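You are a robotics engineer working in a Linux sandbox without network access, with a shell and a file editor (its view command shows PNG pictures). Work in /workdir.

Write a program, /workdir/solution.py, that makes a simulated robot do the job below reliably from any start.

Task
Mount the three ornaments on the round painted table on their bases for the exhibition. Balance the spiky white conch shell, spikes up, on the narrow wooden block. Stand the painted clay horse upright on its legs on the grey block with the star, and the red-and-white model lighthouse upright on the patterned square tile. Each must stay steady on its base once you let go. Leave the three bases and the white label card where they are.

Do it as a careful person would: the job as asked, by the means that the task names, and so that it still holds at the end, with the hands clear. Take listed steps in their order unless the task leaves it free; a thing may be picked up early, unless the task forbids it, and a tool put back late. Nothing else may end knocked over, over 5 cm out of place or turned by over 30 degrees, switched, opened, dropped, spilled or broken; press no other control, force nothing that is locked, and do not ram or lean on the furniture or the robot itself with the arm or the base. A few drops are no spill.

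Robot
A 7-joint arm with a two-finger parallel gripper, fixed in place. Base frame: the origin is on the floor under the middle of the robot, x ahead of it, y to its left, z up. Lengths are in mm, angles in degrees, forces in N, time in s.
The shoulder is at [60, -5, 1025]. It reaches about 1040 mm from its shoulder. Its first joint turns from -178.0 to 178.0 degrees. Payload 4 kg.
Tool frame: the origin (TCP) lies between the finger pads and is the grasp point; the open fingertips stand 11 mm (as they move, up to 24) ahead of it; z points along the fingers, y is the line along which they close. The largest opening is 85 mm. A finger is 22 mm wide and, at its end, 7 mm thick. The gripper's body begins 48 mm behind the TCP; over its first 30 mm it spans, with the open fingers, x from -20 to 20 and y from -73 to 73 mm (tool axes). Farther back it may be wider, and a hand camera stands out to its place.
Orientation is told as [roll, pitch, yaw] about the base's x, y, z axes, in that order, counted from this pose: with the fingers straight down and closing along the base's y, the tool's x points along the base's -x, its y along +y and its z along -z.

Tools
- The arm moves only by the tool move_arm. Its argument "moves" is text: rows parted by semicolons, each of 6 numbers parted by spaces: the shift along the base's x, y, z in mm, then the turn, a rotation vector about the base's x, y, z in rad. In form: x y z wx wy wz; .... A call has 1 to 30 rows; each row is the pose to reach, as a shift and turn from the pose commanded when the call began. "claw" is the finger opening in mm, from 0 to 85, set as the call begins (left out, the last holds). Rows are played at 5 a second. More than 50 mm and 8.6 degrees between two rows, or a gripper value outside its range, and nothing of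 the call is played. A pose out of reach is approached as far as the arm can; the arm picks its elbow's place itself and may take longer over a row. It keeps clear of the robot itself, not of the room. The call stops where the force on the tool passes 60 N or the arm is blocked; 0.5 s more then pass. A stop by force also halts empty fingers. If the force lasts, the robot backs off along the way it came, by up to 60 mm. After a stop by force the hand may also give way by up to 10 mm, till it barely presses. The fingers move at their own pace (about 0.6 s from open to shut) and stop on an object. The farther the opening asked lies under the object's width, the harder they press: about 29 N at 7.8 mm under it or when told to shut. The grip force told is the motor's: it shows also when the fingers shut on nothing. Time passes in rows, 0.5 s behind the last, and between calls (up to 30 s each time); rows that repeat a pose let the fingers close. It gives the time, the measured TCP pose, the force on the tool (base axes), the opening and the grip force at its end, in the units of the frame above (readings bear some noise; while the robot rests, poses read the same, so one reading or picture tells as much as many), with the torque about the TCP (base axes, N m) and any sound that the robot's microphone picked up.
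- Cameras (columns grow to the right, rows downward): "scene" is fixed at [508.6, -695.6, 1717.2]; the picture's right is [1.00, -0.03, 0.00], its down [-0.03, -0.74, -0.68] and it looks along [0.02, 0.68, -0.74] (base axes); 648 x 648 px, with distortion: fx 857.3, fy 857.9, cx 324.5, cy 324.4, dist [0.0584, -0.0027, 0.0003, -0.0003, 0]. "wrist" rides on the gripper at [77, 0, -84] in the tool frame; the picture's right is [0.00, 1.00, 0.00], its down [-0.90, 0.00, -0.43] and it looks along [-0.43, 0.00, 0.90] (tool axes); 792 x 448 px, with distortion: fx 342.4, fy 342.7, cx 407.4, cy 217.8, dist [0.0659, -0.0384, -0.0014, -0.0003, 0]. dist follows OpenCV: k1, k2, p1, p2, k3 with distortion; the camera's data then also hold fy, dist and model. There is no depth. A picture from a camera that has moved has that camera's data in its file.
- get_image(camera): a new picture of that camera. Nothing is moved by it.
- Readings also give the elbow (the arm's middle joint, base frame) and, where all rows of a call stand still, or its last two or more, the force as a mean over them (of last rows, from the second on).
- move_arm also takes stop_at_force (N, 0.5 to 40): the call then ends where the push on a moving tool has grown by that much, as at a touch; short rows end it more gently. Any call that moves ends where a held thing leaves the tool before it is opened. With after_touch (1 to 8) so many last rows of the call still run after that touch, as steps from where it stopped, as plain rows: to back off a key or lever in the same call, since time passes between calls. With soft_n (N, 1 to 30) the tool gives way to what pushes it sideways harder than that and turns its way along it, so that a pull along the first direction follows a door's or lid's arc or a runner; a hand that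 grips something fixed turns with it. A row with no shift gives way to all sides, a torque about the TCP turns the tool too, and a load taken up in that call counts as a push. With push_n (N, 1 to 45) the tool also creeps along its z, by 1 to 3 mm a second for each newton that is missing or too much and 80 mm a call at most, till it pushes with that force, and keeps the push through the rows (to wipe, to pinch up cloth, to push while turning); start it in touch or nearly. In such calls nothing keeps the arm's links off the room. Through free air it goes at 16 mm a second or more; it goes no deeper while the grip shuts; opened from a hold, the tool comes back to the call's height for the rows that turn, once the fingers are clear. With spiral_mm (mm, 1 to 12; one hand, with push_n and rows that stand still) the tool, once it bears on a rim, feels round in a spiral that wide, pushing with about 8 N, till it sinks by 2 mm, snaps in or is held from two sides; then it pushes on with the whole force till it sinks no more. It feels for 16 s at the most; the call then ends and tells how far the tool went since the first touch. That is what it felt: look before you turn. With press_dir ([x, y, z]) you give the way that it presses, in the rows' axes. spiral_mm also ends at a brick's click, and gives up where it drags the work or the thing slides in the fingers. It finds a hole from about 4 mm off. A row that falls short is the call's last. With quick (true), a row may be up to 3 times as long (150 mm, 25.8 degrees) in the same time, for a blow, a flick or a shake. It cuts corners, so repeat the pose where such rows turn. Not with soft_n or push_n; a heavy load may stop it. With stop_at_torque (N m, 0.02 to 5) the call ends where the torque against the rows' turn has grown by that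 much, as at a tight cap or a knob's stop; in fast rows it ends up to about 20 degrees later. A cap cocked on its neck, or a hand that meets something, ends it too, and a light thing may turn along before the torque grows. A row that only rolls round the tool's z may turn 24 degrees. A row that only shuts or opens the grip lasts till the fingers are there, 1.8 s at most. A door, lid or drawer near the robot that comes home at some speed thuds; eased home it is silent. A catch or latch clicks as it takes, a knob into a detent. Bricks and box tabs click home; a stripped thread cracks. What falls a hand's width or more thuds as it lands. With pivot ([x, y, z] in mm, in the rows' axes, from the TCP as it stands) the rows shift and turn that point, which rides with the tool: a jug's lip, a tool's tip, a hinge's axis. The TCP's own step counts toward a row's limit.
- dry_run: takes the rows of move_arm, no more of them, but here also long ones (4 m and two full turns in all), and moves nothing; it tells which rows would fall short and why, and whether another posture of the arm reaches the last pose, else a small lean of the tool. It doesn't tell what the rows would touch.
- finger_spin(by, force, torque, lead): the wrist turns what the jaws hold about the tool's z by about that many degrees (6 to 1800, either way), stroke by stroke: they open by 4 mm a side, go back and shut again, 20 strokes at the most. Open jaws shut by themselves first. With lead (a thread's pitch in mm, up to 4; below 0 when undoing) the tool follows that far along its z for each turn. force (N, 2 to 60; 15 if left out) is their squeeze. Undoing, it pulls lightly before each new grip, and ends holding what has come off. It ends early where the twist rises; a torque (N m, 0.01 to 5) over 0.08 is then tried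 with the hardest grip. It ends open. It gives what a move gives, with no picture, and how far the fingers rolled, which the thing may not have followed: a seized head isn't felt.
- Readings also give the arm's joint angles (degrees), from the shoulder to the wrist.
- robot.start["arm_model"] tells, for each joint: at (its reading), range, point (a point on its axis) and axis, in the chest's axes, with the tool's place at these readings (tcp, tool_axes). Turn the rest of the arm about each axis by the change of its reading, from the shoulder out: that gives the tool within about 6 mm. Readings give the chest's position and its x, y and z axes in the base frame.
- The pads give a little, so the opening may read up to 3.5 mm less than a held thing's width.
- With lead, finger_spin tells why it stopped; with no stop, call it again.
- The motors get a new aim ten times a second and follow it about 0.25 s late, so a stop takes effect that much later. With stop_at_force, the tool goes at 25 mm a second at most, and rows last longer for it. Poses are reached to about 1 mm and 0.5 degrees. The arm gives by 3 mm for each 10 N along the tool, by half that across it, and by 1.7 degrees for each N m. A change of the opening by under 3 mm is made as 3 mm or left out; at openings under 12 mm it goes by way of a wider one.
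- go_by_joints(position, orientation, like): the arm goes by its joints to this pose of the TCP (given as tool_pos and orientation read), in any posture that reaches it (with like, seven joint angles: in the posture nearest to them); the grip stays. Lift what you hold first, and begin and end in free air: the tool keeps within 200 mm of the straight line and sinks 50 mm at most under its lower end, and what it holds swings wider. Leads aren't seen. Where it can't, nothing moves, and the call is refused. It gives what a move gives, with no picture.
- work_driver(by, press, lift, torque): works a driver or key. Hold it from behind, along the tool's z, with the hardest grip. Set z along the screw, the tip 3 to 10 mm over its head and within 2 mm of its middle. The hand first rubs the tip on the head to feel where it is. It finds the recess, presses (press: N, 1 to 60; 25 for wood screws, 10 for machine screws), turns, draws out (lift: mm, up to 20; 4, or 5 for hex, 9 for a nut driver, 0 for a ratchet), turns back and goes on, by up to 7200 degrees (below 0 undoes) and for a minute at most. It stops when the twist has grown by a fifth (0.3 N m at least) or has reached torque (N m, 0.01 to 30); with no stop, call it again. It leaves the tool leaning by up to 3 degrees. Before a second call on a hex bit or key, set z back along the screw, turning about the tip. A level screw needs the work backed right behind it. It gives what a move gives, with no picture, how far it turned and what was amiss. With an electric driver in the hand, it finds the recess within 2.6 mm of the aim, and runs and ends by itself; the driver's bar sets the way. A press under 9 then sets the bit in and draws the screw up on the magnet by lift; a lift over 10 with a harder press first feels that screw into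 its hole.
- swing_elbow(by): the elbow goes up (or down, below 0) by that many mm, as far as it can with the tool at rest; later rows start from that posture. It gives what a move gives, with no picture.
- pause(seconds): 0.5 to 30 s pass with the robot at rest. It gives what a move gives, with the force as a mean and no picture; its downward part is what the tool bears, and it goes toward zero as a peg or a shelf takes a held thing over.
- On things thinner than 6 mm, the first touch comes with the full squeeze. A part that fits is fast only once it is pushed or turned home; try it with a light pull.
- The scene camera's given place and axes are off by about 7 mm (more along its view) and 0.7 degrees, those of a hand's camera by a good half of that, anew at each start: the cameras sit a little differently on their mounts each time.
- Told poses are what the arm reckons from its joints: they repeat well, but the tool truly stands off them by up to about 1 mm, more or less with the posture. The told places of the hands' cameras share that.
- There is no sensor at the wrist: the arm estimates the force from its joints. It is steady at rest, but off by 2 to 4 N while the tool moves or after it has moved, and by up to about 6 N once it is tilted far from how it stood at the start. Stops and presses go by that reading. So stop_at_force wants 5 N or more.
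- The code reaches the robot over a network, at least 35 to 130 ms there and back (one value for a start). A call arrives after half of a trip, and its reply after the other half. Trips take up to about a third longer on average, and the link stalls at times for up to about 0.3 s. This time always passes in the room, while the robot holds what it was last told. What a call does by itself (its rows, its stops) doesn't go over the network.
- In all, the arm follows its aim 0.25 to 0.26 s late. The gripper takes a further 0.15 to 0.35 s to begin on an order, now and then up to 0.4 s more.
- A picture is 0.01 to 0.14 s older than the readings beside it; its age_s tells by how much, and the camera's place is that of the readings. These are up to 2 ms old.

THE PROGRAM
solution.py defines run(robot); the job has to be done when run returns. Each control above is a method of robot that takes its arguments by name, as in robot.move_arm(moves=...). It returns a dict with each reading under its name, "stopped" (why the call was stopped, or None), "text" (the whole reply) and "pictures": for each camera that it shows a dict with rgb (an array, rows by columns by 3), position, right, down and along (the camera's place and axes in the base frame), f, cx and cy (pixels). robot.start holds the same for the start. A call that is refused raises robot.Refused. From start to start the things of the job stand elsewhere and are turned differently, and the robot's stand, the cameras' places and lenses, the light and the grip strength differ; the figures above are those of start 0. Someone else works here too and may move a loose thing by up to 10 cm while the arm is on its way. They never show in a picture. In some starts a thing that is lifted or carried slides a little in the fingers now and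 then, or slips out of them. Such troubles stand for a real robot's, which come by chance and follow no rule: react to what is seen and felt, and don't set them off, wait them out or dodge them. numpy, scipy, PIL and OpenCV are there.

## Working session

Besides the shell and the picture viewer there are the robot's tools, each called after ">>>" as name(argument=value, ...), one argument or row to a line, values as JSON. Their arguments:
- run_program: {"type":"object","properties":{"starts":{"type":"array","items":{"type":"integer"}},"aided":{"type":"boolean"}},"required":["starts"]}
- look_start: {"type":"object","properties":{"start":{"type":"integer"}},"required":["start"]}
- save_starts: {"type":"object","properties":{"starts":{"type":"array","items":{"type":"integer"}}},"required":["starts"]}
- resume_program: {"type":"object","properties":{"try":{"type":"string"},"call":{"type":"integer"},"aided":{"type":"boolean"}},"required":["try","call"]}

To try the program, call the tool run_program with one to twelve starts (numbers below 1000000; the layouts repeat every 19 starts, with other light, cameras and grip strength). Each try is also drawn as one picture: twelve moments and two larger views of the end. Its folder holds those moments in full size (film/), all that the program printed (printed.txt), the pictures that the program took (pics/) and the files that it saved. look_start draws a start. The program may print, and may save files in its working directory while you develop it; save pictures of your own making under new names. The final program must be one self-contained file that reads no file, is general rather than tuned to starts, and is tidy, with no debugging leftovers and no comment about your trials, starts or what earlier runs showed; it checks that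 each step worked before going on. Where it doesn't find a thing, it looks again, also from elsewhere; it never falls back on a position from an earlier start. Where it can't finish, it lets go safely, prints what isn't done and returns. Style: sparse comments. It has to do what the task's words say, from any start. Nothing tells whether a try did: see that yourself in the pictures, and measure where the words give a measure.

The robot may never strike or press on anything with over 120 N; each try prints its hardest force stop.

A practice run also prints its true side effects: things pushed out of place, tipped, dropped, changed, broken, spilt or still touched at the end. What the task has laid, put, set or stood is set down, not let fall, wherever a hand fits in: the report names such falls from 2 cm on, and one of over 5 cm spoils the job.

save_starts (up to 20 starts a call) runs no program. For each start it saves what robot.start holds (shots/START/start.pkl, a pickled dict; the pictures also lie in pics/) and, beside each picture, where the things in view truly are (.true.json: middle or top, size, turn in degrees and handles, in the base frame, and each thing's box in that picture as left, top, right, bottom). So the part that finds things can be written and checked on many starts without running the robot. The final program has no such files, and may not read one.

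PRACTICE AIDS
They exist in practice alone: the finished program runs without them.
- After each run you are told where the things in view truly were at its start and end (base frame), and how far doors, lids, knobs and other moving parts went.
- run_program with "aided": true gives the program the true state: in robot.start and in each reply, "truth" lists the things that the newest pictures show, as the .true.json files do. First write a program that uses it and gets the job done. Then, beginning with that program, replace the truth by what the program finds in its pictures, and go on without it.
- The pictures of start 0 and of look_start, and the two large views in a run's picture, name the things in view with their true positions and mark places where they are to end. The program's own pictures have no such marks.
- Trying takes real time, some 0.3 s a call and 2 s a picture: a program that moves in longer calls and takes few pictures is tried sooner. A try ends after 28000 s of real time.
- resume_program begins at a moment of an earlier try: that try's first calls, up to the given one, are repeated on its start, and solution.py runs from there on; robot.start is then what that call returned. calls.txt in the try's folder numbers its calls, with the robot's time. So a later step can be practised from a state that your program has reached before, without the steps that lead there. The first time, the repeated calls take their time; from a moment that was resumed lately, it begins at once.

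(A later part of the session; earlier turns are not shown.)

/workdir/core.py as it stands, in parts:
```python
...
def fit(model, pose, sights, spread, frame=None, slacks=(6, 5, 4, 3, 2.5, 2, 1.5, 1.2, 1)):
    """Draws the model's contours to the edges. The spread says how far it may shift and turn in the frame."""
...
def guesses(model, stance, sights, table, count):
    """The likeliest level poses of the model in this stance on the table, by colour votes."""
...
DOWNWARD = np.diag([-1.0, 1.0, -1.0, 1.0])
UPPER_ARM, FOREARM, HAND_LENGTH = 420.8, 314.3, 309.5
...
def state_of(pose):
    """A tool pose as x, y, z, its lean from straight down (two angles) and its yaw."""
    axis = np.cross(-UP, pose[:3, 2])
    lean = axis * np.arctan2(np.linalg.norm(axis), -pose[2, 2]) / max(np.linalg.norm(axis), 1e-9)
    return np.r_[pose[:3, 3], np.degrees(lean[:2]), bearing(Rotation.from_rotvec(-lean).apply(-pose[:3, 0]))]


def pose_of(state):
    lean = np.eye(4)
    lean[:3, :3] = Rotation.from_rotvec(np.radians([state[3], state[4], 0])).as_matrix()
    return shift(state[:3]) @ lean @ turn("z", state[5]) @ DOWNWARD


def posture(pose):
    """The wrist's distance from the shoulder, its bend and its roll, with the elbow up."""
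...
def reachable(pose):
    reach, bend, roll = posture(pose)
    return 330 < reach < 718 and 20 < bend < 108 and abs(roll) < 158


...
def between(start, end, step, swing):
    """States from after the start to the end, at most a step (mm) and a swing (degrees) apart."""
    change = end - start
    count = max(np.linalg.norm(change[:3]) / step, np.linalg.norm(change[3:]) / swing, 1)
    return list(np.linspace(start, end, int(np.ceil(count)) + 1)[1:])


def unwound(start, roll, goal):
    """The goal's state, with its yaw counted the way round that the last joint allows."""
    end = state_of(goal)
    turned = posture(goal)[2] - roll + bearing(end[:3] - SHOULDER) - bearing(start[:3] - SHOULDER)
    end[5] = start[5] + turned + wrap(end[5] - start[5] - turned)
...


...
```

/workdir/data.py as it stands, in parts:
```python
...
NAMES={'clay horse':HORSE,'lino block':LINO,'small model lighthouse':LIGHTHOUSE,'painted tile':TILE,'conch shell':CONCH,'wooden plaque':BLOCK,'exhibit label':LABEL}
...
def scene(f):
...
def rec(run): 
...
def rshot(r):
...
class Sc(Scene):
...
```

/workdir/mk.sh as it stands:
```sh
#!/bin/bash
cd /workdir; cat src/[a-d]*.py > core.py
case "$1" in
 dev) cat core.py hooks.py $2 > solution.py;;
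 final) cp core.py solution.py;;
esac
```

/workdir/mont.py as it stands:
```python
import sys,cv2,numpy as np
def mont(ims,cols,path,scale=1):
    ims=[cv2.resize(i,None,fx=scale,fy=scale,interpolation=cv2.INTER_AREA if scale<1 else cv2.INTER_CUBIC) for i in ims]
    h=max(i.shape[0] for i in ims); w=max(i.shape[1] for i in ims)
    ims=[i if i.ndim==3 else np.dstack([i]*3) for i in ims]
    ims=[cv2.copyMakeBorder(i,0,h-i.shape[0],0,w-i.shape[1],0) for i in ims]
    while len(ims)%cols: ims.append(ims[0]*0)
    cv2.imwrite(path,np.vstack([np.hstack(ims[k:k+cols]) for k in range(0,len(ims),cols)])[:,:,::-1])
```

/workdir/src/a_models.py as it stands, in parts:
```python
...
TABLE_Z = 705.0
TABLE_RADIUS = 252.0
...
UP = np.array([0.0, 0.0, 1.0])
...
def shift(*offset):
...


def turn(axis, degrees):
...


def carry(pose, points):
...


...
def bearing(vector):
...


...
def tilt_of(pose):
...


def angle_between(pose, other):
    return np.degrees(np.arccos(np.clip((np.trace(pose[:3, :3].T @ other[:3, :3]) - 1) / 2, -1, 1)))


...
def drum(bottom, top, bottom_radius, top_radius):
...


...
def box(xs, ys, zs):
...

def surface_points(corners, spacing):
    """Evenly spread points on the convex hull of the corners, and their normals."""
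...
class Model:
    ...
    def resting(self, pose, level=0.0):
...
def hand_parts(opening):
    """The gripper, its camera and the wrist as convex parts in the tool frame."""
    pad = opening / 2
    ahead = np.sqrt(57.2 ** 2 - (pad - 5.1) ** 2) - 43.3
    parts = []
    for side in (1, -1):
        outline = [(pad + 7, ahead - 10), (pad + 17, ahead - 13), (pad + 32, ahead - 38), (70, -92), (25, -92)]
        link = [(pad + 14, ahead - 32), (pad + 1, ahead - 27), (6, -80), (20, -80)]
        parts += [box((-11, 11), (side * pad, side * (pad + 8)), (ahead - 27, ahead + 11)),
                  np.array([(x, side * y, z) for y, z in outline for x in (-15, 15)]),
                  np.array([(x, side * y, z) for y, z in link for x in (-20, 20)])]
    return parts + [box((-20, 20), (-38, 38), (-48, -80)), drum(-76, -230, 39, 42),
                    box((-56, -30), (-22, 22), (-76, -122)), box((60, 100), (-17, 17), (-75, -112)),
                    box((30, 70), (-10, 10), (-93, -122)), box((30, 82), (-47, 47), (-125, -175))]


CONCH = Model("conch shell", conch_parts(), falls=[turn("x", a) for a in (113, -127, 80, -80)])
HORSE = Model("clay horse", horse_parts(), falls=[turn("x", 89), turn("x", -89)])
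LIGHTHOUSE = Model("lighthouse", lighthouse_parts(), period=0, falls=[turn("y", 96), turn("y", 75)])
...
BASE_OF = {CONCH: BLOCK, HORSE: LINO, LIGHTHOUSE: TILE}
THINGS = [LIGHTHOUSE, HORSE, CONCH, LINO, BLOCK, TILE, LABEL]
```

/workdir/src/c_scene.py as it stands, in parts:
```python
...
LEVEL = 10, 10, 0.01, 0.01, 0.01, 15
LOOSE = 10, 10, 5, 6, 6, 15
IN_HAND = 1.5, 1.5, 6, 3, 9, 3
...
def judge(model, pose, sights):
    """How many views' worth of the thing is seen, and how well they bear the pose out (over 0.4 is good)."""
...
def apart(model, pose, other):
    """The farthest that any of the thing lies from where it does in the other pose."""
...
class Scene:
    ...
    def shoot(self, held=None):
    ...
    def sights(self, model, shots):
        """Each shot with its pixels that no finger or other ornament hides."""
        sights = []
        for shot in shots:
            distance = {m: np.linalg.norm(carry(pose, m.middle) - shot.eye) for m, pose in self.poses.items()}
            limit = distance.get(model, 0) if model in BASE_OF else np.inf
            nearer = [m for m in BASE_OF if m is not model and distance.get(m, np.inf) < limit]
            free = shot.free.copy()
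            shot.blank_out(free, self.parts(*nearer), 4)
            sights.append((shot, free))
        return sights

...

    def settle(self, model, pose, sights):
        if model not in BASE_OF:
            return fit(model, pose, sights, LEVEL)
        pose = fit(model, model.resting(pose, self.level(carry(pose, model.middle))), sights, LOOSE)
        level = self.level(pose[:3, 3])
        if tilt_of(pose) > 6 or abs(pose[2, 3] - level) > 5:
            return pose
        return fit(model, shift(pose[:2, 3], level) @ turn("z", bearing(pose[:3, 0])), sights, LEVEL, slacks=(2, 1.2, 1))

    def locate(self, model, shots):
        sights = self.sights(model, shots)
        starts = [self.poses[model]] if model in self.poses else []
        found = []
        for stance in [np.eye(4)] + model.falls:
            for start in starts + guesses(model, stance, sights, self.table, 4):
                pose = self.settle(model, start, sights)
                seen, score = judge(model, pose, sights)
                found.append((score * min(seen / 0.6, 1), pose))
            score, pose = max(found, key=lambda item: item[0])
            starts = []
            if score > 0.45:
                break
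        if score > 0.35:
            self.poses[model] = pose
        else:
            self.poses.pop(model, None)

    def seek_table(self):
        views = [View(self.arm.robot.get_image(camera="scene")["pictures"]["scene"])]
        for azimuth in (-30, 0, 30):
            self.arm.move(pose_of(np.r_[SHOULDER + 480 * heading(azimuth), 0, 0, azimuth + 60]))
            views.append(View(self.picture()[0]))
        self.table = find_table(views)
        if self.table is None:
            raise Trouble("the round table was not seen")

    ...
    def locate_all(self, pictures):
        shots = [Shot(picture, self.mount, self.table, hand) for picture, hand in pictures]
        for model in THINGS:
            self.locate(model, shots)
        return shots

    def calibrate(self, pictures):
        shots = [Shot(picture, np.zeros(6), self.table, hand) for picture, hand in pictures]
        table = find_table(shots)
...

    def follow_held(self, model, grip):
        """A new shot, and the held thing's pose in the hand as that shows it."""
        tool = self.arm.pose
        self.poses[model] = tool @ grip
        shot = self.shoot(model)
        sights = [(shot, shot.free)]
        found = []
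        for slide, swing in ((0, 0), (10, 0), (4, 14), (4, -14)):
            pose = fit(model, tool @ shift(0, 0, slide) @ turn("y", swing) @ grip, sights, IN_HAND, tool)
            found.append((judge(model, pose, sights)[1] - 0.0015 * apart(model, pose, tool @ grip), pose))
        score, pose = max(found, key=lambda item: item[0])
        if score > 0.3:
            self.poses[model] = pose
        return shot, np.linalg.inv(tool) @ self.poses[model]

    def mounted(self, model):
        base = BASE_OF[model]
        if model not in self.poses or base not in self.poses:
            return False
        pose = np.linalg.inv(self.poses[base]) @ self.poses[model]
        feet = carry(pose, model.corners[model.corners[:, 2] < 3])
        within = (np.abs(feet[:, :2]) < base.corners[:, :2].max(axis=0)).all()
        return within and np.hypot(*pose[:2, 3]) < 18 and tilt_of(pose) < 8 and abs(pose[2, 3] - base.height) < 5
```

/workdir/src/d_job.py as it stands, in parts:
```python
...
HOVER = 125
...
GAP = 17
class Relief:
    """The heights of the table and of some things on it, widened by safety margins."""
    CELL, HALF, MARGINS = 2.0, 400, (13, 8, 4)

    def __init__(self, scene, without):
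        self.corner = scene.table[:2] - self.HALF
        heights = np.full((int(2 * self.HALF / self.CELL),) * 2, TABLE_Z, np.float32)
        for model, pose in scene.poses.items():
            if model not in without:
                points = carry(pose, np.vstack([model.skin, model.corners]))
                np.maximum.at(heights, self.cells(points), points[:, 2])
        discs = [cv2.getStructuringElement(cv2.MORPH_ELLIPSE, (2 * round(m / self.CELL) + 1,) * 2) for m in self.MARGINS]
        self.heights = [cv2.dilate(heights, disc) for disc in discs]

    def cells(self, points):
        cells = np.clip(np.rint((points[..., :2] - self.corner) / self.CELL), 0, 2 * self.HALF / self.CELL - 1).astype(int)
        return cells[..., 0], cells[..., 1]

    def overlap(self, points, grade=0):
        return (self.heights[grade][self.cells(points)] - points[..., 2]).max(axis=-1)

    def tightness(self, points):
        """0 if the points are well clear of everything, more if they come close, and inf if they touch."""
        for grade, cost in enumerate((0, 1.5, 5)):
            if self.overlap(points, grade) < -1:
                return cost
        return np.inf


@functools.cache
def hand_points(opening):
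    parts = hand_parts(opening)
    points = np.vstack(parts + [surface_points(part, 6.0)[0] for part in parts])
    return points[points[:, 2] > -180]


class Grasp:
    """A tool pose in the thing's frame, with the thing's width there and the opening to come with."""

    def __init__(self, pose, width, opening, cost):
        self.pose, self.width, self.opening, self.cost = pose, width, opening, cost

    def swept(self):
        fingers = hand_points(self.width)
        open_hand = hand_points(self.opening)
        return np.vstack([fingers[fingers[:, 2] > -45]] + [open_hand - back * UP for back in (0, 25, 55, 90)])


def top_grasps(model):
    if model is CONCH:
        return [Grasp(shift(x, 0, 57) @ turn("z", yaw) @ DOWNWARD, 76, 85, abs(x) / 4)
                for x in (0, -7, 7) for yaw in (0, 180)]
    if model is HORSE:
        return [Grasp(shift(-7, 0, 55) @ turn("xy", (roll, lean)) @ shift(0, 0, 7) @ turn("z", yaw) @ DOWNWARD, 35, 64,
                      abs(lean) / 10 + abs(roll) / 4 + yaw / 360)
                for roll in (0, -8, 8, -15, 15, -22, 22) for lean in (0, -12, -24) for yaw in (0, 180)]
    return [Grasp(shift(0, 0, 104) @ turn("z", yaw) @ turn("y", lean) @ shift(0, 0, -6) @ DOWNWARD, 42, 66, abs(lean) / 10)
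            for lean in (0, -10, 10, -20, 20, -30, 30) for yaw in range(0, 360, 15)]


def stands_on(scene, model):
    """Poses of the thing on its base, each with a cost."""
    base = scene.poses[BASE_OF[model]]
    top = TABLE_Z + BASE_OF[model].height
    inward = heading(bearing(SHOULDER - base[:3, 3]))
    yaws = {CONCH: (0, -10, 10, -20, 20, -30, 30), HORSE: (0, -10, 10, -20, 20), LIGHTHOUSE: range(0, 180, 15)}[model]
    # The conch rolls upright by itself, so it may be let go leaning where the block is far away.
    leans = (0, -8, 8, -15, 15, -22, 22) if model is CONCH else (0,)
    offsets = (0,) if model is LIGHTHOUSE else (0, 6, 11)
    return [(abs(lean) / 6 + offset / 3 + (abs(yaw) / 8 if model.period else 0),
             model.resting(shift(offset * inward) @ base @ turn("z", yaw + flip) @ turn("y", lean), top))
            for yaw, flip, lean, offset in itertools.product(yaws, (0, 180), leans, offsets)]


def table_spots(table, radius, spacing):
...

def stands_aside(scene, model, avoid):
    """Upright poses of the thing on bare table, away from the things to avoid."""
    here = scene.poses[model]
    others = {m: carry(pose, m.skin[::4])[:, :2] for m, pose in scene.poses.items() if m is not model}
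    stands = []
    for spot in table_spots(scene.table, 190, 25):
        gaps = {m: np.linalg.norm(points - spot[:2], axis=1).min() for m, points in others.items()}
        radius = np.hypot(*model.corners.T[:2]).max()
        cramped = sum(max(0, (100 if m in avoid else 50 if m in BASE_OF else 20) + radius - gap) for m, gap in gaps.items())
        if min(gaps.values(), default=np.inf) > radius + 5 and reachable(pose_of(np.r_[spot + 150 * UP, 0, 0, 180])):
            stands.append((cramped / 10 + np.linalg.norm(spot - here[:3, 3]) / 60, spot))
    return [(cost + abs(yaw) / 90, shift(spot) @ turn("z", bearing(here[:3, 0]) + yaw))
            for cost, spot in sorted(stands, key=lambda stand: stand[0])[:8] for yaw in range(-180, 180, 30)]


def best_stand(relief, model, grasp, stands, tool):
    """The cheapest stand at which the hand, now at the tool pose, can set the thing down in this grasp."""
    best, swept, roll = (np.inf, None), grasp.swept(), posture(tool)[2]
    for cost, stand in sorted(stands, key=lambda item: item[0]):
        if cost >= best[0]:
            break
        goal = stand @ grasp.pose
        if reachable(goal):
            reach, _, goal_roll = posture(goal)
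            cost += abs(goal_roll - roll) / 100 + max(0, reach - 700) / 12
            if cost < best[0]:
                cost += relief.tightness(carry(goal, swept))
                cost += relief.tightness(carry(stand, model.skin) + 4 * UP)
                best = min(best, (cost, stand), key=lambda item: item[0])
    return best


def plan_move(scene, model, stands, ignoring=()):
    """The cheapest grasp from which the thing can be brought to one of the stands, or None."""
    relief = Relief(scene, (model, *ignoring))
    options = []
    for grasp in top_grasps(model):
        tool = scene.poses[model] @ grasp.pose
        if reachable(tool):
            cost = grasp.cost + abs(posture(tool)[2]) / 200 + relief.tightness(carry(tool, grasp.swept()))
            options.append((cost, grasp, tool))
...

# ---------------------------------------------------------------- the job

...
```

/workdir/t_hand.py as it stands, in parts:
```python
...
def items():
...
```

```bash
cd /workdir; python3 - <<'E'
def sub(p,a,b,new):
    s=open(p).read(); i=s.index(a); j=s.index(b,i) if b else len(s); open(p,'w').write(s[:i]+new+s[j:])
def rep(p,a,b):
    s=open(p).read(); assert a in s,a; open(p,'w').write(s.replace(a,b))
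rep('src/a_models.py','drum(-76, -230, 39, 42)','drum(-76, -330, 39, 46)')
p='src/c_scene.py'
sub(p,'    def settle(','    def seek_table','''    def settle(self, model, pose, sights):
        if model not in BASE_OF:
            return fit(model, pose, sights, LEVEL)
        pose = fit(model, pose, sights, LEVEL, slacks=(10, 10, 8, 8, 6))
        pose = fit(model, model.resting(pose, self.level(carry(pose, model.middle))), sights, LOOSE)
        level = self.level(pose[:3, 3])
        if tilt_of(pose) < 6 and abs(pose[2, 3] - level) < 5:
            return fit(model, upright(pose, level), sights, LEVEL, slacks=(2, 1.2, 1))
        if not model.period:
            return shift(pose[:3, 3]) @ turn("z", bearing(pose[:3, 2])) @ turn("y", tilt_of(pose))
        return pose

    def locate(self, model, shots):
        """Finds the thing anew: where it was, else standing elsewhere, else fallen."""
        sights = self.sights(model, shots)
        before = self.poses.pop(model, None)

        def rated(start):
            pose = self.settle(model, start, sights)
            seen, score = judge(model, pose, sights)
            unmoved = model not in BASE_OF and before is not None and apart(model, pose, before) < 5
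            return score * min(seen / 0.6, 1) + 0.15 * unmoved, pose

        found = [] if before is None else [rated(before)]
        for stance in [np.eye(4)] + model.falls:
            if found and max(score for score, _ in found) > 0.5:
                break
            fresh = sorted(map(rated, guesses(model, stance, sights, self.table, 4)), key=lambda item: -item[0])
            found += fresh + [rated(pose) for score, pose in fresh[:2] if score > 0.1]
        score, pose = max(found, key=lambda item: item[0], default=(0, None))
        if score > 0.37:
            self.poses[model] = pose

''')
sub(p,'    def follow_held','    def mounted','''    def follow_held(self, model, grip):
        """A new shot, and the held thing's pose in the hand as that shows it."""
        tool = self.arm.pose
        self.poses[model] = tool @ grip
        shot = self.shoot(model)
        sights = [(shot, shot.free)]
        # The pads may square up a thing that they take askew.
        askew = np.degrees(np.arcsin(np.clip(grip[2, 1] * grip[1, 1], -1, 1))) if model is HORSE else 0
        found = []
        for square in {0, -round(askew / 4) * 4}:
            for slide, swing in ((0, 0), (12, 0), (4, 14), (4, -14)):
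                start = shift(0, 0, -slide) @ tool @ turn("xy", (square, swing)) @ grip
                pose = fit(model, start, sights, IN_HAND, tool)
                found.append((judge(model, pose, sights)[1] - 0.0015 * apart(model, pose, tool @ grip), pose))
        score, pose = max(found, key=lambda item: item[0])
        if score > 0.3:
            self.poses[model] = pose
        return shot, np.linalg.inv(tool) @ self.poses[model]

''')
rep('src/a_models.py','''def angle_between''','''def upright(pose, level):
    return shift(pose[:2, 3], level) @ turn("z", bearing(pose[:3, 0]))


def angle_between''')
E
./mk.sh; export OMP_NUM_THREADS=1 OPENBLAS_NUM_THREADS=1; cat > t_loc.py <<'E'
from data import *
import multiprocessing as mp,sys
def one(a):
    cv2.setNumThreads(0); run,i0=a
    R=rec(run); rs=(R[i0:]+R)[:5]; shots=[rshot(r) for r in rs]; sc=Sc(rs[0]); sc.poses={m:p for m,p in sc.poses.items() if m not in BASE_OF}; T={}; t0=time.time()
    for r in rs: T.update({NAMES[t['name']]:t for t in r['truth'] if t['name'] in NAMES})
    out=[]
    for m in THINGS: sc.locate(m,shots)
    for m in THINGS[:3]:
        if m not in sc.poses: out.append(f'{m.name[:5]} MISSING tilt {T[m]["tilt"]}'); continue
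        p=sc.poses[m]; c=carry(p,{CONCH:[-1.5,0,52],HORSE:[12,0,55],LIGHTHOUSE:[0,0,67.5]}[m])
        out.append(f'{m.name[:5]} {np.linalg.norm(c-T[m]["centre"]):.0f} {tilt_of(p):.0f}/{T[m]["tilt"]} {judge(m,p,sc.sights(m,shots))[1]:.2f}')
    return f'{run} {i0} '+' | '.join(out)+f' {len(sc.poses)} {time.time()-t0:.0f}s'
if __name__=='__main__':
    with mp.Pool(2) as p: print('\n'.join(p.map(one,[(f'012_start{s}',i) for s in (0,3,8,10,12,17) for i in (-10,-5)]+[('011_start3',0),('011_start38',7),('011_start51',31),('011_start39',0),('011_start54',0)])))
E
python3 t_loc.py
```

```text
012_start0 -10 light MISSING tilt 96 | clay  1 84/84 0.66 | conch 3 0/0 0.59 6 10s
012_start0 -5 light MISSING tilt 96 | clay  1 84/84 0.66 | conch 2 0/0 0.59 6 10s
012_start3 -10 light 0 97/96 0.64 | clay  1 88/88 0.68 | conch 2 90/90 0.73 7 8s
012_start3 -5 light 0 97/96 0.62 | clay  1 88/88 0.67 | conch 2 89/90 0.73 7 9s
012_start8 -10 light 1 97/96 0.64 | clay  1 90/90 0.66 | conch 2 127/127 0.69 6 11s
012_start8 -5 light 1 97/96 0.64 | clay  1 90/90 0.66 | conch 2 127/127 0.71 6 11s
012_start10 -10 light 1 96/96 0.64 | clay  1 90/90 0.71 | conch 2 56/56 0.74 7 12s
012_start10 -5 light 1 96/96 0.64 | clay  1 91/90 0.69 | conch 1 55/56 0.74 7 13s
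012_start12 -10 light 1 97/96 0.65 | clay  1 89/89 0.69 | conch 2 126/127 0.71 6 11s
012_start12 -5 light MISSING tilt 96 | clay  1 89/89 0.67 | conch 2 126/127 0.71 5 10s
012_start17 -10 light 0 71/71 0.62 | clay  1 90/90 0.70 | conch 6 129/113 0.63 7 9s
012_start17 -5 light 0 71/71 0.60 | clay  1 90/90 0.70 | conch 4 123/113 0.54 7 9s
011_start3 0 light 1 0/0 0.64 | clay  1 0/0 0.59 | conch 2 0/0 0.58 7 7s
011_start38 7 light 2 0/0 0.59 | clay  2 0/0 0.53 | conch 2 0/0 0.57 7 5s
011_start51 31 light 1 0/0 0.64 | clay  1 0/0 0.54 | conch 1 0/0 0.52 7 5s
011_start39 0 light 1 0/0 0.66 | clay  1 0/0 0.56 | conch 3 0/0 0.58 7 6s
011_start54 0 light 2 0/0 0.71 | clay  1 0/0 0.59 | conch 2 0/0 0.63 7 6s
```

```bash
cd /workdir; export OMP_NUM_THREADS=1 OPENBLAS_NUM_THREADS=1; cat > t_f.py <<'E'
from data import *
m=LIGHTHOUSE
for run in ('012_start0','012_start12'):
    R=rec(run); rs=R[-5:]; shots=[rshot(r) for r in rs]; sc=Sc(rs[0]); sc.poses={m:p for m,p in sc.poses.items() if m not in BASE_OF}; T={}
    for r in rs: T.update({NAMES[t['name']]:t for t in r['truth'] if t['name'] in NAMES})
    si=sc.sights(m,shots)
    for g in guesses(m,m.falls[0],si,sc.table,10):
        q=sc.settle(m,g,si); print(carry(g,[0,0,67.5])-T[m]['centre'],round(bearing(g[:3,2])),carry(q,[0,0,67.5])-T[m]['centre'],round(bearing(q[:3,2])),np.round(judge(m,q,si),2))
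    print()
E
python3 t_f.py
```

```text
[ 56.55 -33.9    3.78] 150 [ 56.68 -36.03   5.88] 146 [4.75 0.1 ]
[26.37 -9.15  3.78] 140 [21.53 -7.21 -0.15] 145 [4.86 0.12]
[105.61  -9.68   3.78] 110 [108.03 -15.16  -5.69] 111 [4.99 0.07]
[100.31  10.24   3.78] 100 [100.56  11.66   1.59] 97 [4.98 0.04]
[4.1  3.55 3.78] -60 [0.62 1.19 0.25] -60 [4.9  0.59]
[  76.15 -101.63    3.78] -130 [ 78.86 -99.48   5.02] -131 [4.04 0.08]
[128.45 -67.1    3.78] -30 [124.87 -64.74   7.08] -28 [4.71 0.07]
[118.85 -81.63   3.78] -50 [117.04 -83.55   9.43] -48 [4.6 0.1]
[104.69 -86.24   3.78] -80 [107.1  -89.35  10.54] -75 [4.52 0.09]
[94.69  3.76  3.78] -80 [93.9  8.8 -3.4] -79 [5.  0.1]

[234.45 130.1    3.78] 30 [233.8  131.12   4.7 ] 32 [4.48 0.07]
[270.1  189.45   3.78] 60 [269.2  190.25   6.91] 68 [3.29 0.1 ]
[197.55 111.9    3.78] -150 [201.35 115.06   3.24] -154 [4.74 0.06]
[177.15 184.63   3.78] 130 [175.94 182.85   8.58] 129 [4.31 0.1 ]
[5.69 2.76 3.78] -80 [ 0.39  0.83 -0.31] -79 [4.85 0.64]
[242.15 172.37   3.78] -130 [241.66 177.83   1.51] -126 [3.46 0.01]
[255.1   87.55   3.78] -60 [248.45  88.83   6.89] -61 [4.93 0.02]
[269.85  87.37   3.78] -50 [263.13  84.61   7.59] -66 [ 4.89 -0.  ]
[256.61 269.32   3.78] 110 [253.6  271.14   6.37] 113 [2.37 0.06]
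[209.63 172.15   3.78] -40 [206.36 169.23   9.12] -46 [4.16 0.02]
```

```bash
cd /workdir; cat > ed.py <<'E'
def sub(p,a,b,new):
    s=open(p).read(); i=s.index(a); j=s.index(b,i) if b else len(s); open(p,'w').write(s[:i]+new+s[j:])
def rep(p,a,b):
    s=open(p).read(); assert a in s,a; open(p,'w').write(s.replace(a,b))
E
python3 - <<'E'
from ed import *
p='src/c_scene.py'
rep(p,"limit = distance.get(model, 0) if model in BASE_OF else np.inf","limit = distance.get(model, np.inf) if model in BASE_OF else np.inf")
rep(p,'''            fresh = sorted(map(rated, guesses(model, stance, sights, self.table, 4)), key=lambda item: -item[0])
''','''            starts = guesses(model, stance, sights, self.table, 7 if tilt_of(stance) else 4)
            fresh = sorted(map(rated, starts), key=lambda item: -item[0])
''')
rep(p,'''            self.locate(model, shots)
        return shots
''','''            self.locate(model, shots)
        for model in [m for m in BASE_OF if m not in self.poses]:
            self.locate(model, shots)
        return shots
''')
p='src/d_job.py'
sub(p,'@functools.cache','def stands_on','''@functools.cache
def hand_points(opening):
    parts = hand_parts(opening)
    return np.vstack(parts + [surface_points(part, 6.0 if part[:, 2].min() > -200 else 11.0)[0] for part in parts])


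def has_room(pose, table):
    """Whether the arm reaches the pose with its wrist clear of the furniture round the table."""
    x, y, _ = carry(pose, -HAND_LENGTH * UP) - table
    return x < 215 and abs(y) < 250 and reachable(pose)


class Grasp:
    """A tool pose in the thing's frame, with the thing's width there and the opening to come with."""

    def __init__(self, pose, width, opening, cost):
        self.pose, self.width, self.opening, self.cost = pose, width, opening, cost

    def swept(self):
        fingers = hand_points(self.width)
        open_hand = hand_points(self.opening)
        return np.vstack([fingers[fingers[:, 2] > -45]] + [open_hand - back * UP for back in (0, 25, 55, 90, HOVER)])


def top_grasps(model):
    if model is CONCH:
        return [Grasp(shift(x, 0, 57) @ turn("z", yaw) @ DOWNWARD, 76, 85, abs(x) / 4)
                for x in (0, -7, 7) for yaw in (0, 180)]
    if model is HORSE:
        return [Grasp(shift(-7, 0, 55) @ turn("xy", (roll, lean)) @ shift(0, 0, 7) @ turn("z", yaw) @ DOWNWARD, 35, 64,
                      abs(lean) / 10 + abs(roll) / 4 + yaw / 360)
                for roll in (0, -8, 8, -15, 15, -22, 22) for lean in (0, -12, -24) for yaw in (0, 180)]
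    return [Grasp(shift(0, 0, 104) @ turn("z", yaw) @ turn("y", lean) @ shift(0, 0, -6) @ DOWNWARD, 42, 66, abs(lean) / 10)
            for lean in (0, -10, 10, -20, 20, -30, 30) for yaw in range(0, 360, 15)]


def side_grasps(model, pose):
    """Slanting grasps of a thing that lies on its side, by which it can be stood up again."""
    slants = list(itertools.product((45, 55, 65, 75), (0, 180)))
    if model is HORSE:
        upper = np.sign(pose[2, 1])
        return [Grasp(shift(-1, 7 * upper, 38) @ turn("x", -upper * slant) @ turn("z", yaw + 90) @ DOWNWARD, 72, 85,
                      slant / 20) for slant, yaw in slants]
    return [Grasp(shift(0, 0, 55) @ turn("y", -slant) @ turn("z", yaw) @ shift(0, 0, 8) @ DOWNWARD, 38, opening, slant / 20)
            for slant, yaw in slants for opening in (62, 52)]


def has_fallen(model, pose):
    return model is not CONCH and tilt_of(pose) > 35


''')
sub(p,'def stands_aside','# ---------------------------------------------------------------- the job','''def stands_aside(scene, model, avoid):
    """Upright poses of the thing on bare table, away from the things to avoid."""
    here = scene.poses[model]
    others = {m: carry(pose, m.skin[::4])[:, :2] for m, pose in scene.poses.items() if m is not model}
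    radius = np.hypot(*model.corners.T[:2]).max()
    spots = []
    for spot in table_spots(scene.table, 190, 25):
        gaps = {m: np.linalg.norm(points - spot[:2], axis=1).min() - radius for m, points in others.items()}
        cramped = sum(max(0, (100 if m in avoid else 50 if m in BASE_OF else 20) - gap) for m, gap in gaps.items())
        if min(gaps.values(), default=np.inf) > 5 and reachable(pose_of(np.r_[spot + 150 * UP, 0, 0, 180])):
            spots.append((cramped / 10 + np.linalg.norm(spot - here[:3, 3]) / 60, spot))
    return [(cost + abs(yaw) / 90, shift(spot) @ turn("z", bearing(here[:3, 0]) + yaw))
            for cost, spot in sorted(spots, key=lambda item: item[0])[:30] for yaw in range(-180, 180, 20)]


def best_stand(relief, model, grasp, stands, tool):
    """The cheapest stand at which the hand, now at the tool pose, can set the thing down in this grasp."""
    best, swept, roll = (np.inf, None), grasp.swept(), posture(tool)[2]
    for cost, stand in sorted(stands, key=lambda item: item[0]):
        if cost >= best[0]:
            break
        goal = stand @ grasp.pose
        if has_room(goal, relief.table):
            reach, _, goal_roll = posture(goal)
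            cost += abs(goal_roll - roll) / 100 + max(0, reach - 700) / 12
            if cost < best[0]:
                cost += relief.tightness(carry(stand, model.skin) + 4 * UP)
            if cost < best[0]:
                best = min(best, (cost + relief.tightness(carry(goal, swept)), stand), key=lambda item: item[0])
    return best


def plan_move(scene, model, stands, ignoring=()):
    """The cheapest grasp from which the thing can be brought to one of the stands, or None."""
    relief, pose = Relief(scene, (model, *ignoring)), scene.poses[model]
    options = []
    for grasp in side_grasps(model, pose) if has_fallen(model, pose) else top_grasps(model):
        tool = pose @ grasp.pose
        if has_room(tool, scene.table):
            cost = grasp.cost + abs(posture(tool)[2]) / 200 + relief.tightness(carry(tool, grasp.swept()))
            options.append((cost, grasp, tool))
    best = np.inf, None
    for cost, grasp, tool in sorted(options, key=lambda option: option[0]):
        if cost < best[0]:
            cost += best_stand(relief, model, grasp, stands, tool)[0]
            best = min(best, (cost, grasp), key=lambda item: item[0])
    return best[1]


def carry_path(scene, model, grip, goal):
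    """States that take the held thing low over the table and round what stands on it, to over the goal."""
    arm, relief = scene.arm, Relief(scene, (model,))
    body = np.vstack([carry(grip, np.vstack([model.corners, model.skin[::4]])), hand_points(round(arm.width))[::3]])
    flanks = carry(grip, box((-25, 0, 25), (-20, 20), (0,)))
    first = state_of(arm.pose)
    last = unwound(first, arm.joints[6], goal)
    vias = [(first + last) / 2] + [last + np.r_[back * (goal @ grip)[:2, 0], 0, 0, 0, 0] for back in (-130, -95, 95, 130)]
    vias += [np.r_[spot[:2], (first + share * (last - first))[2:]]
             for spot in table_spots(scene.table, 195, 48) for share in (0, 0.5, 1)]
    best = np.inf, None
    for via in vias:
        states = np.array([first] + between(first, via, 14, 6) + between(via, last, 14, 6))
        poses = np.array([pose_of(state) for state in states])
        points = np.array([carry(pose, body) for pose in poses])
        heights = ndimage.maximum_filter1d(states[:, 2] + relief.overlap(points) + GAP, 3)
        drops = points[..., 2].min(axis=1) + heights - states[:, 2] - TABLE_Z
        # Ground that is higher under one flank than under the other would roll the thing over if it fell.
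        ground = relief.heights[-1][relief.cells(np.array([carry(pose, flanks) for pose in poses]))]
        steps = np.abs(ground[:, ::2] - ground[:, 1::2]).mean(axis=1)
        outside = np.linalg.norm((states[:, :3] - scene.table)[:, :2], axis=1) > TABLE_RADIUS - 55
        cost = (1 + (drops / 30) ** 2 + steps / 4 + 3 * outside).sum()
        states[:, 2] = heights
        if cost < best[0]:
            cost += 30 * sum(not has_room(pose_of(state), scene.table) for state in states[2:-2])
            best = min(best, (cost, states), key=lambda item: item[0])
    return best[1]


''')
rep(p,"        self.corner = scene.table[:2] - self.HALF\n","        self.table = scene.table\n")
rep(p,"        cells = np.clip(np.rint((points[..., :2] - self.corner) / self.CELL), 0, 2 * self.HALF / self.CELL - 1).astype(int)\n",
"        cells = np.clip(np.rint(points[..., :2] - self.table[:2] + self.HALF), 0, 2 * self.HALF - 1).astype(int) // self.CELL\n")
rep(p,"CELL, HALF, MARGINS = 2.0, 400","CELL, HALF, MARGINS = 2, 400")
rep(p,"np.full((int(2 * self.HALF / self.CELL),) * 2,","np.full((2 * self.HALF // self.CELL,) * 2,")
E
./mk.sh; export OMP_NUM_THREADS=1 OPENBLAS_NUM_THREADS=1; (python3 t_plan.py > r1.txt; cut -c1-190 r1.txt) ; python3 t_loc.py | cut -c1-120 | grep -E "MISS|start0|start12"
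```

```text
0 conch g0.0 t0 s1.9 r695/697 n18 h42 | clay  g0.0 t0 s0.6 r575/609 n22 h34 | light g1.0 t0 s0.0 r661/663 n27 h25 True 2
1 conch g1.8 t5 s0.0 r623/625 n15 h41 | clay  g0.5 t0 s0.1 r547/549 n16 h34 | light g0.0 t0 s0.0 r641/643 n21 h25 True 1
2 conch g0.0 t0 s1.3 r716/717 n15 h41 | clay  g0.0 t0 s0.4 r701/702 n22 h34 | light g0.0 t0 s0.1 r702/704 n18 h25 True 1
3 conch g0.0 t0 s0.0 r614/616 n15 h41 | clay  g0.5 t0 s0.4 r583/585 n16 h34 | light g0.0 t0 s0.1 r617/620 n13 h25 True 1
4 conch g0.0 t0 s0.0 r664/666 n15 h41 | clay  g0.5 t0 s0.4 r575/577 n14 h34 | light g0.0 t0 s0.0 r662/665 n17 h25 True 1
5 conch g0.0 t0 s1.6 r714/716 n21 h41 | clay  g0.5 t0 s0.7 r567/569 n17 h34 | light g0.0 t0 s0.0 r663/666 n19 h25 True 1
6 conch g1.8 t1.5 s0.0 r557/560 n16 h41 | clay  g0.5 t0 s0.5 r543/545 n13 h34 | light g0.0 t0 s0.0 r549/552 n18 h25 True 1
7 conch g1.8 t1.5 s0.8 r708/710 n20 h41 | clay  g0.0 t0 s1.8 r714/716 n15 h34 | light g1.0 t0 s0.0 r695/697 n17 h25 True 2
8 conch g0.0 t0 s0.1 r672/674 n19 h41 | clay  g0.0 t0 s0.6 r452/490 n16 h34 | light g0.0 t0 s0.1 r609/612 n25 h25 True 2
9 conch g0.0 t0 s1.1 r714/715 n15 h41 | clay  g0.0 t0 s0.5 r590/598 n13 h34 | light g2.0 t0 s0.5 r693/695 n42 h41 True 2
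10 conch g0.0 t0 s0.0 r602/604 n13 h41 | clay  g0.0 t0 s0.8 r627/629 n17 h34 | light g0.0 t0 s0.0 r672/674 n15 h25 True 1
11 conch g0.0 t0 s1.4 r685/687 n15 h42 | clay  g2.5 t0 s0.8 r563/711 n20 h34 | light g0.0 t0 s0.1 r689/691 n11 h25 True 1
12 conch g0.0 t0 s0.1 r637/640 n20 h41 | clay  g0.0 t0 s0.1 r466/495 n17 h34 | light g0.0 t0 s0.0 r574/577 n19 h25 True 1
13 PARK light g0.0 t0 s1.6 r483/492 n8 h17 | conch g0.0 t0 s0.0 r682/684 n15 h41 | clay  g0.5 t0 s0.1 r633/635 n21 h34 | light g0.0 t0 s0.1 r673/676 n17 h25 True 2
14 conch g0.0 t0 s0.1 r695/697 n21 h41 | clay  g2.0 t1.5 s0.6 r621/623 n18 h34 | light g0.0 t0 s0.0 r629/632 n16 h25 True 2
15 conch g0.0 t0 s0.4 r616/618 n20 h41 | clay  g4.4 t5 s0.1 r554/555 n17 h53 | light g0.0 t0 s0.0 r647/650 n20 h25 True 2
16 conch g1.8 t5 s7.5 r712/713 n24 h47 | clay  g2.0 t0 s0.4 r675/677 n20 h34 | light g1.0 t0 s0.0 r690/693 n14 h25 True 2
17 conch g0.0 t0 s0.2 r663/665 n16 h41 | clay  g0.5 t0 s0.4 r622/624 n21 h34 | light g0.0 t0 s0.0 r682/684 n18 h25 True 1
18 conch g0.0 t0 s4.7 r704/705 n23 h45 | clay  g0.5 t0 s0.1 r642/644 n17 h34 | light g0.0 t0 s0.1 r698/700 n15 h25 True 1
012_start0 -10 light MISSING tilt 96 | clay  1 84/84 0.66 | conch 3 0/0 0.59 6 13s
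012_start0 -5 light 1 97/96 0.59 | clay  1 84/84 0.66 | conch 2 0/0 0.59 7 11s
012_start12 -10 light 1 97/96 0.65 | clay  1 89/89 0.69 | conch 2 126/127 0.71 6 14s
012_start12 -5 light 1 97/96 0.64 | clay  1 89/89 0.67 | conch 2 126/127 0.71 6 13s
```

```bash
cd /workdir; grep -B1 -A4 "'claw': 0" runs/011_start56/log.txt | grep -vE " C " | head -28 | cut -c1-150; grep " T conch" runs/011_start56/log.txt | cut -c1-120; grep -h "'claw': 0" runs/01[012]_*/log.txt | awk '{for(i=1;i<=NF;i++) if($i=="w" && $(i+1)>60) printf "%s/%s ",$(i+1),$(i+2)}'
```

```text
67 short -1.4
68  .32 {'claw': 0} [620.8, -50.5, 761.0] [0.0, 0.2, -179.7] F [-0.1, -1.4, 1.3] w 76.0 38.9 J [-10  52  -9  81  10  47  -2] 
70  .33 {} [621.1, -50.4, 777.9] [0.0, 0.2, -179.7] F [0.2, -1.4, -0.8] w 76.0 38.2 J [-10  51 -10  80  10  49  -2] 
70 H conch shell d [0.1 1.1 2.1] [ 0.8 -0.9  0.3] [0.93, 0.53] [ 622.6  -51.1   15.2 -180.     1.1] true [622.0, -51.0] 17.0 -179.0 0
74  .35 {} [707.9, -3.6, 795.8] [-5.0, 7.1, -158.5] F [-0.6, -1.9, 4.0] w 40.7 37.1 J [-12  58 -19  63  10  57  19] stopped in row 9: the held thing l
--
108 short -1.3
110  .54 {'claw': 0} [681.3, -5.3, 761.2] [-0.7, 0.1, -164.9] F [-0.9, 1.4, 6.3] w 76.0 38.3 J [-11  61 -23  64  23  59   2] 
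112  .55 {} [681.2, -7.3, 779.0] [-0.5, 0.1, -164.9] F [-1.9, 0.3, 2.6] w 61.2 33.0 J [-11  60 -23  64  22  61   3] stopped in row 4: the held thing l
112 TROUBLE the conch shell slipped out of the fingers
114  .56 {} [681.8, -8.7, 827.6] [-0.3, 0.3, -165.0] F [-1.1, -1.3, 3.8] w 4.3 35.9 J [-11  56 -24  62  21  66   4] stopped in row 3: the held thing l
115  .57 {} [664.5, 17.4, 850.5] [0.0, 0.5, -142.7] F [-0.2, -0.5, -0.5] w 0.0 32.0 J [-12  53 -29  66  25  66  21] stopped in row 4: the held thing l
--
172 short -1.1
173  .89 {'claw': 0} [675.9, 0.9, 761.0] [0.1, 0.1, -153.0] F [0.0, -0.7, 3.7] w 76.0 38.7 J [-15  63 -34  66  34  61   6] 
175  .90 {} [675.0, 0.3, 775.6] [0.0, 0.2, -152.9] F [-0.2, -0.6, -1.9] w 76.0 38.9 J [-15  61 -34  66  34  62   7] 
175 H conch shell d [-0.6  0.7  1.3] [ 1.4 -0.8  0.2] [0.93, 0.55] [ 676.8    0.    13.4 -153.1    1.6] true [675.0, 0.0] 14.0 -153.0 0
178  .92 {} [749.1, 7.2, 815.6] [-2.1, 14.4, -132.8] F [-1.0, -2.1, 6.7] w 21.1 38.5 J [-21  66 -45  54  32  63  36] stopped in row 8: the held thing 
--
212 short -1.2
214  .111 {'claw': 0} [746.2, 11.8, 760.9] [0.2, 0.3, -134.5] F [-0.2, -0.5, 2.9] w 76.0 38.6 J [-11  74 -42  42  42  75  29] 
216  .112 {} [745.5, 11.4, 776.4] [0.3, 0.2, -134.4] F [-0.5, -1.2, -1.8] w 76.0 38.8 J [-11  72 -42  41  41  76  29] 
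216 H conch shell d [-1.4  0.8  1.6] [ 1.4 -0.9 -0.1] [0.93, 0.46] [ 747.3   10.3   14.  -134.3    1.3] true [746.0, 11.0] 15.0 -134.0 0
219  .114 {} [825.7, 18.7, 808.3] [1.1, 22.6, -117.8] F [-2.1, -2.5, -0.5] w 76.0 39.3 J [-16  79 -56  27  36  73  60] 
--
238 short 0.2
240  .127 {'claw': 0} [553.2, 225.9, 767.5] [0.1, 0.2, -134.6] F [-0.6, -0.3, 1.2] w 37.9 38.1 J [  4  56 -39  85  41  53  -9] 
242  .128 {} [553.4, 225.6, 784.1] [0.0, 0.2, -134.6] F [-1.3, -0.4, -0.5] w 37.9 38.7 J [  3  55 -40  84  40  55  -8] 
29 T conch shell [586.  -11.3  -0.  179.6   0. ] true [585.0, -10.0] 0.0 180.0 0
59 T conch shell [ 622.5  -50.7   -0.  -179.7    0. ] true [621.0, -49.0] 0.0 -179.0 0
62 T conch shell [ 622.1  -51.    -0.  -179.5    0. ] true [621.0, -49.0] 0.0 -179.0 0
100 T conch shell [ 682.5   -6.6    0.  -165.2    0. ] true [681.0, -6.0] 0.0 -165.0 0
102 T conch shell [ 682.3   -7.     0.  -165.     0. ] true [681.0, -6.0] 0.0 -165.0 0
134 T conch shell [ 684.5    2.4   -4.2 -153.2   13.5] true [675.0, 3.0] 0.0 -152.0 0
163 T conch shell [ 677.7    1.7   -0.  -152.8    0. ] true [675.0, 3.0] 0.0 -152.0 0
166 T conch shell [ 677.4    1.3   -0.  -152.6    0. ] true [675.0, 3.0] 0.0 -152.0 0
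204 T conch shell [ 748.2   12.7    0.  -134.7    0. ] true [745.0, 13.0] 0.0 -134.0 0
206 T conch shell [ 748.2   12.3    0.  -134.6    0. ] true [745.0, 13.0] 0.0 -134.0 0
228 T conch shell [ 837.8   40.3   24.  -116.5    0. ] true [838.0, 40.0] 24.0 -116.0 0
76.0/40.5 76.2/22.8 76.2/22.7 76.2/22.8 76.0/30.8 76.0/22.1 76.0/21.3 76.0/31.9 75.9/43.2 76.0/20.4 76.0/39.0 76.0/38.6 75.9/41.9 75.9/38.6 75.9/39.3 76.0/38.9 76.0/38.3 76.0/38.7 76.0/38.6 76.0/32.0 75.9/35.9 76.0/34.2 76.2/23.1 75.8/37.7 
```

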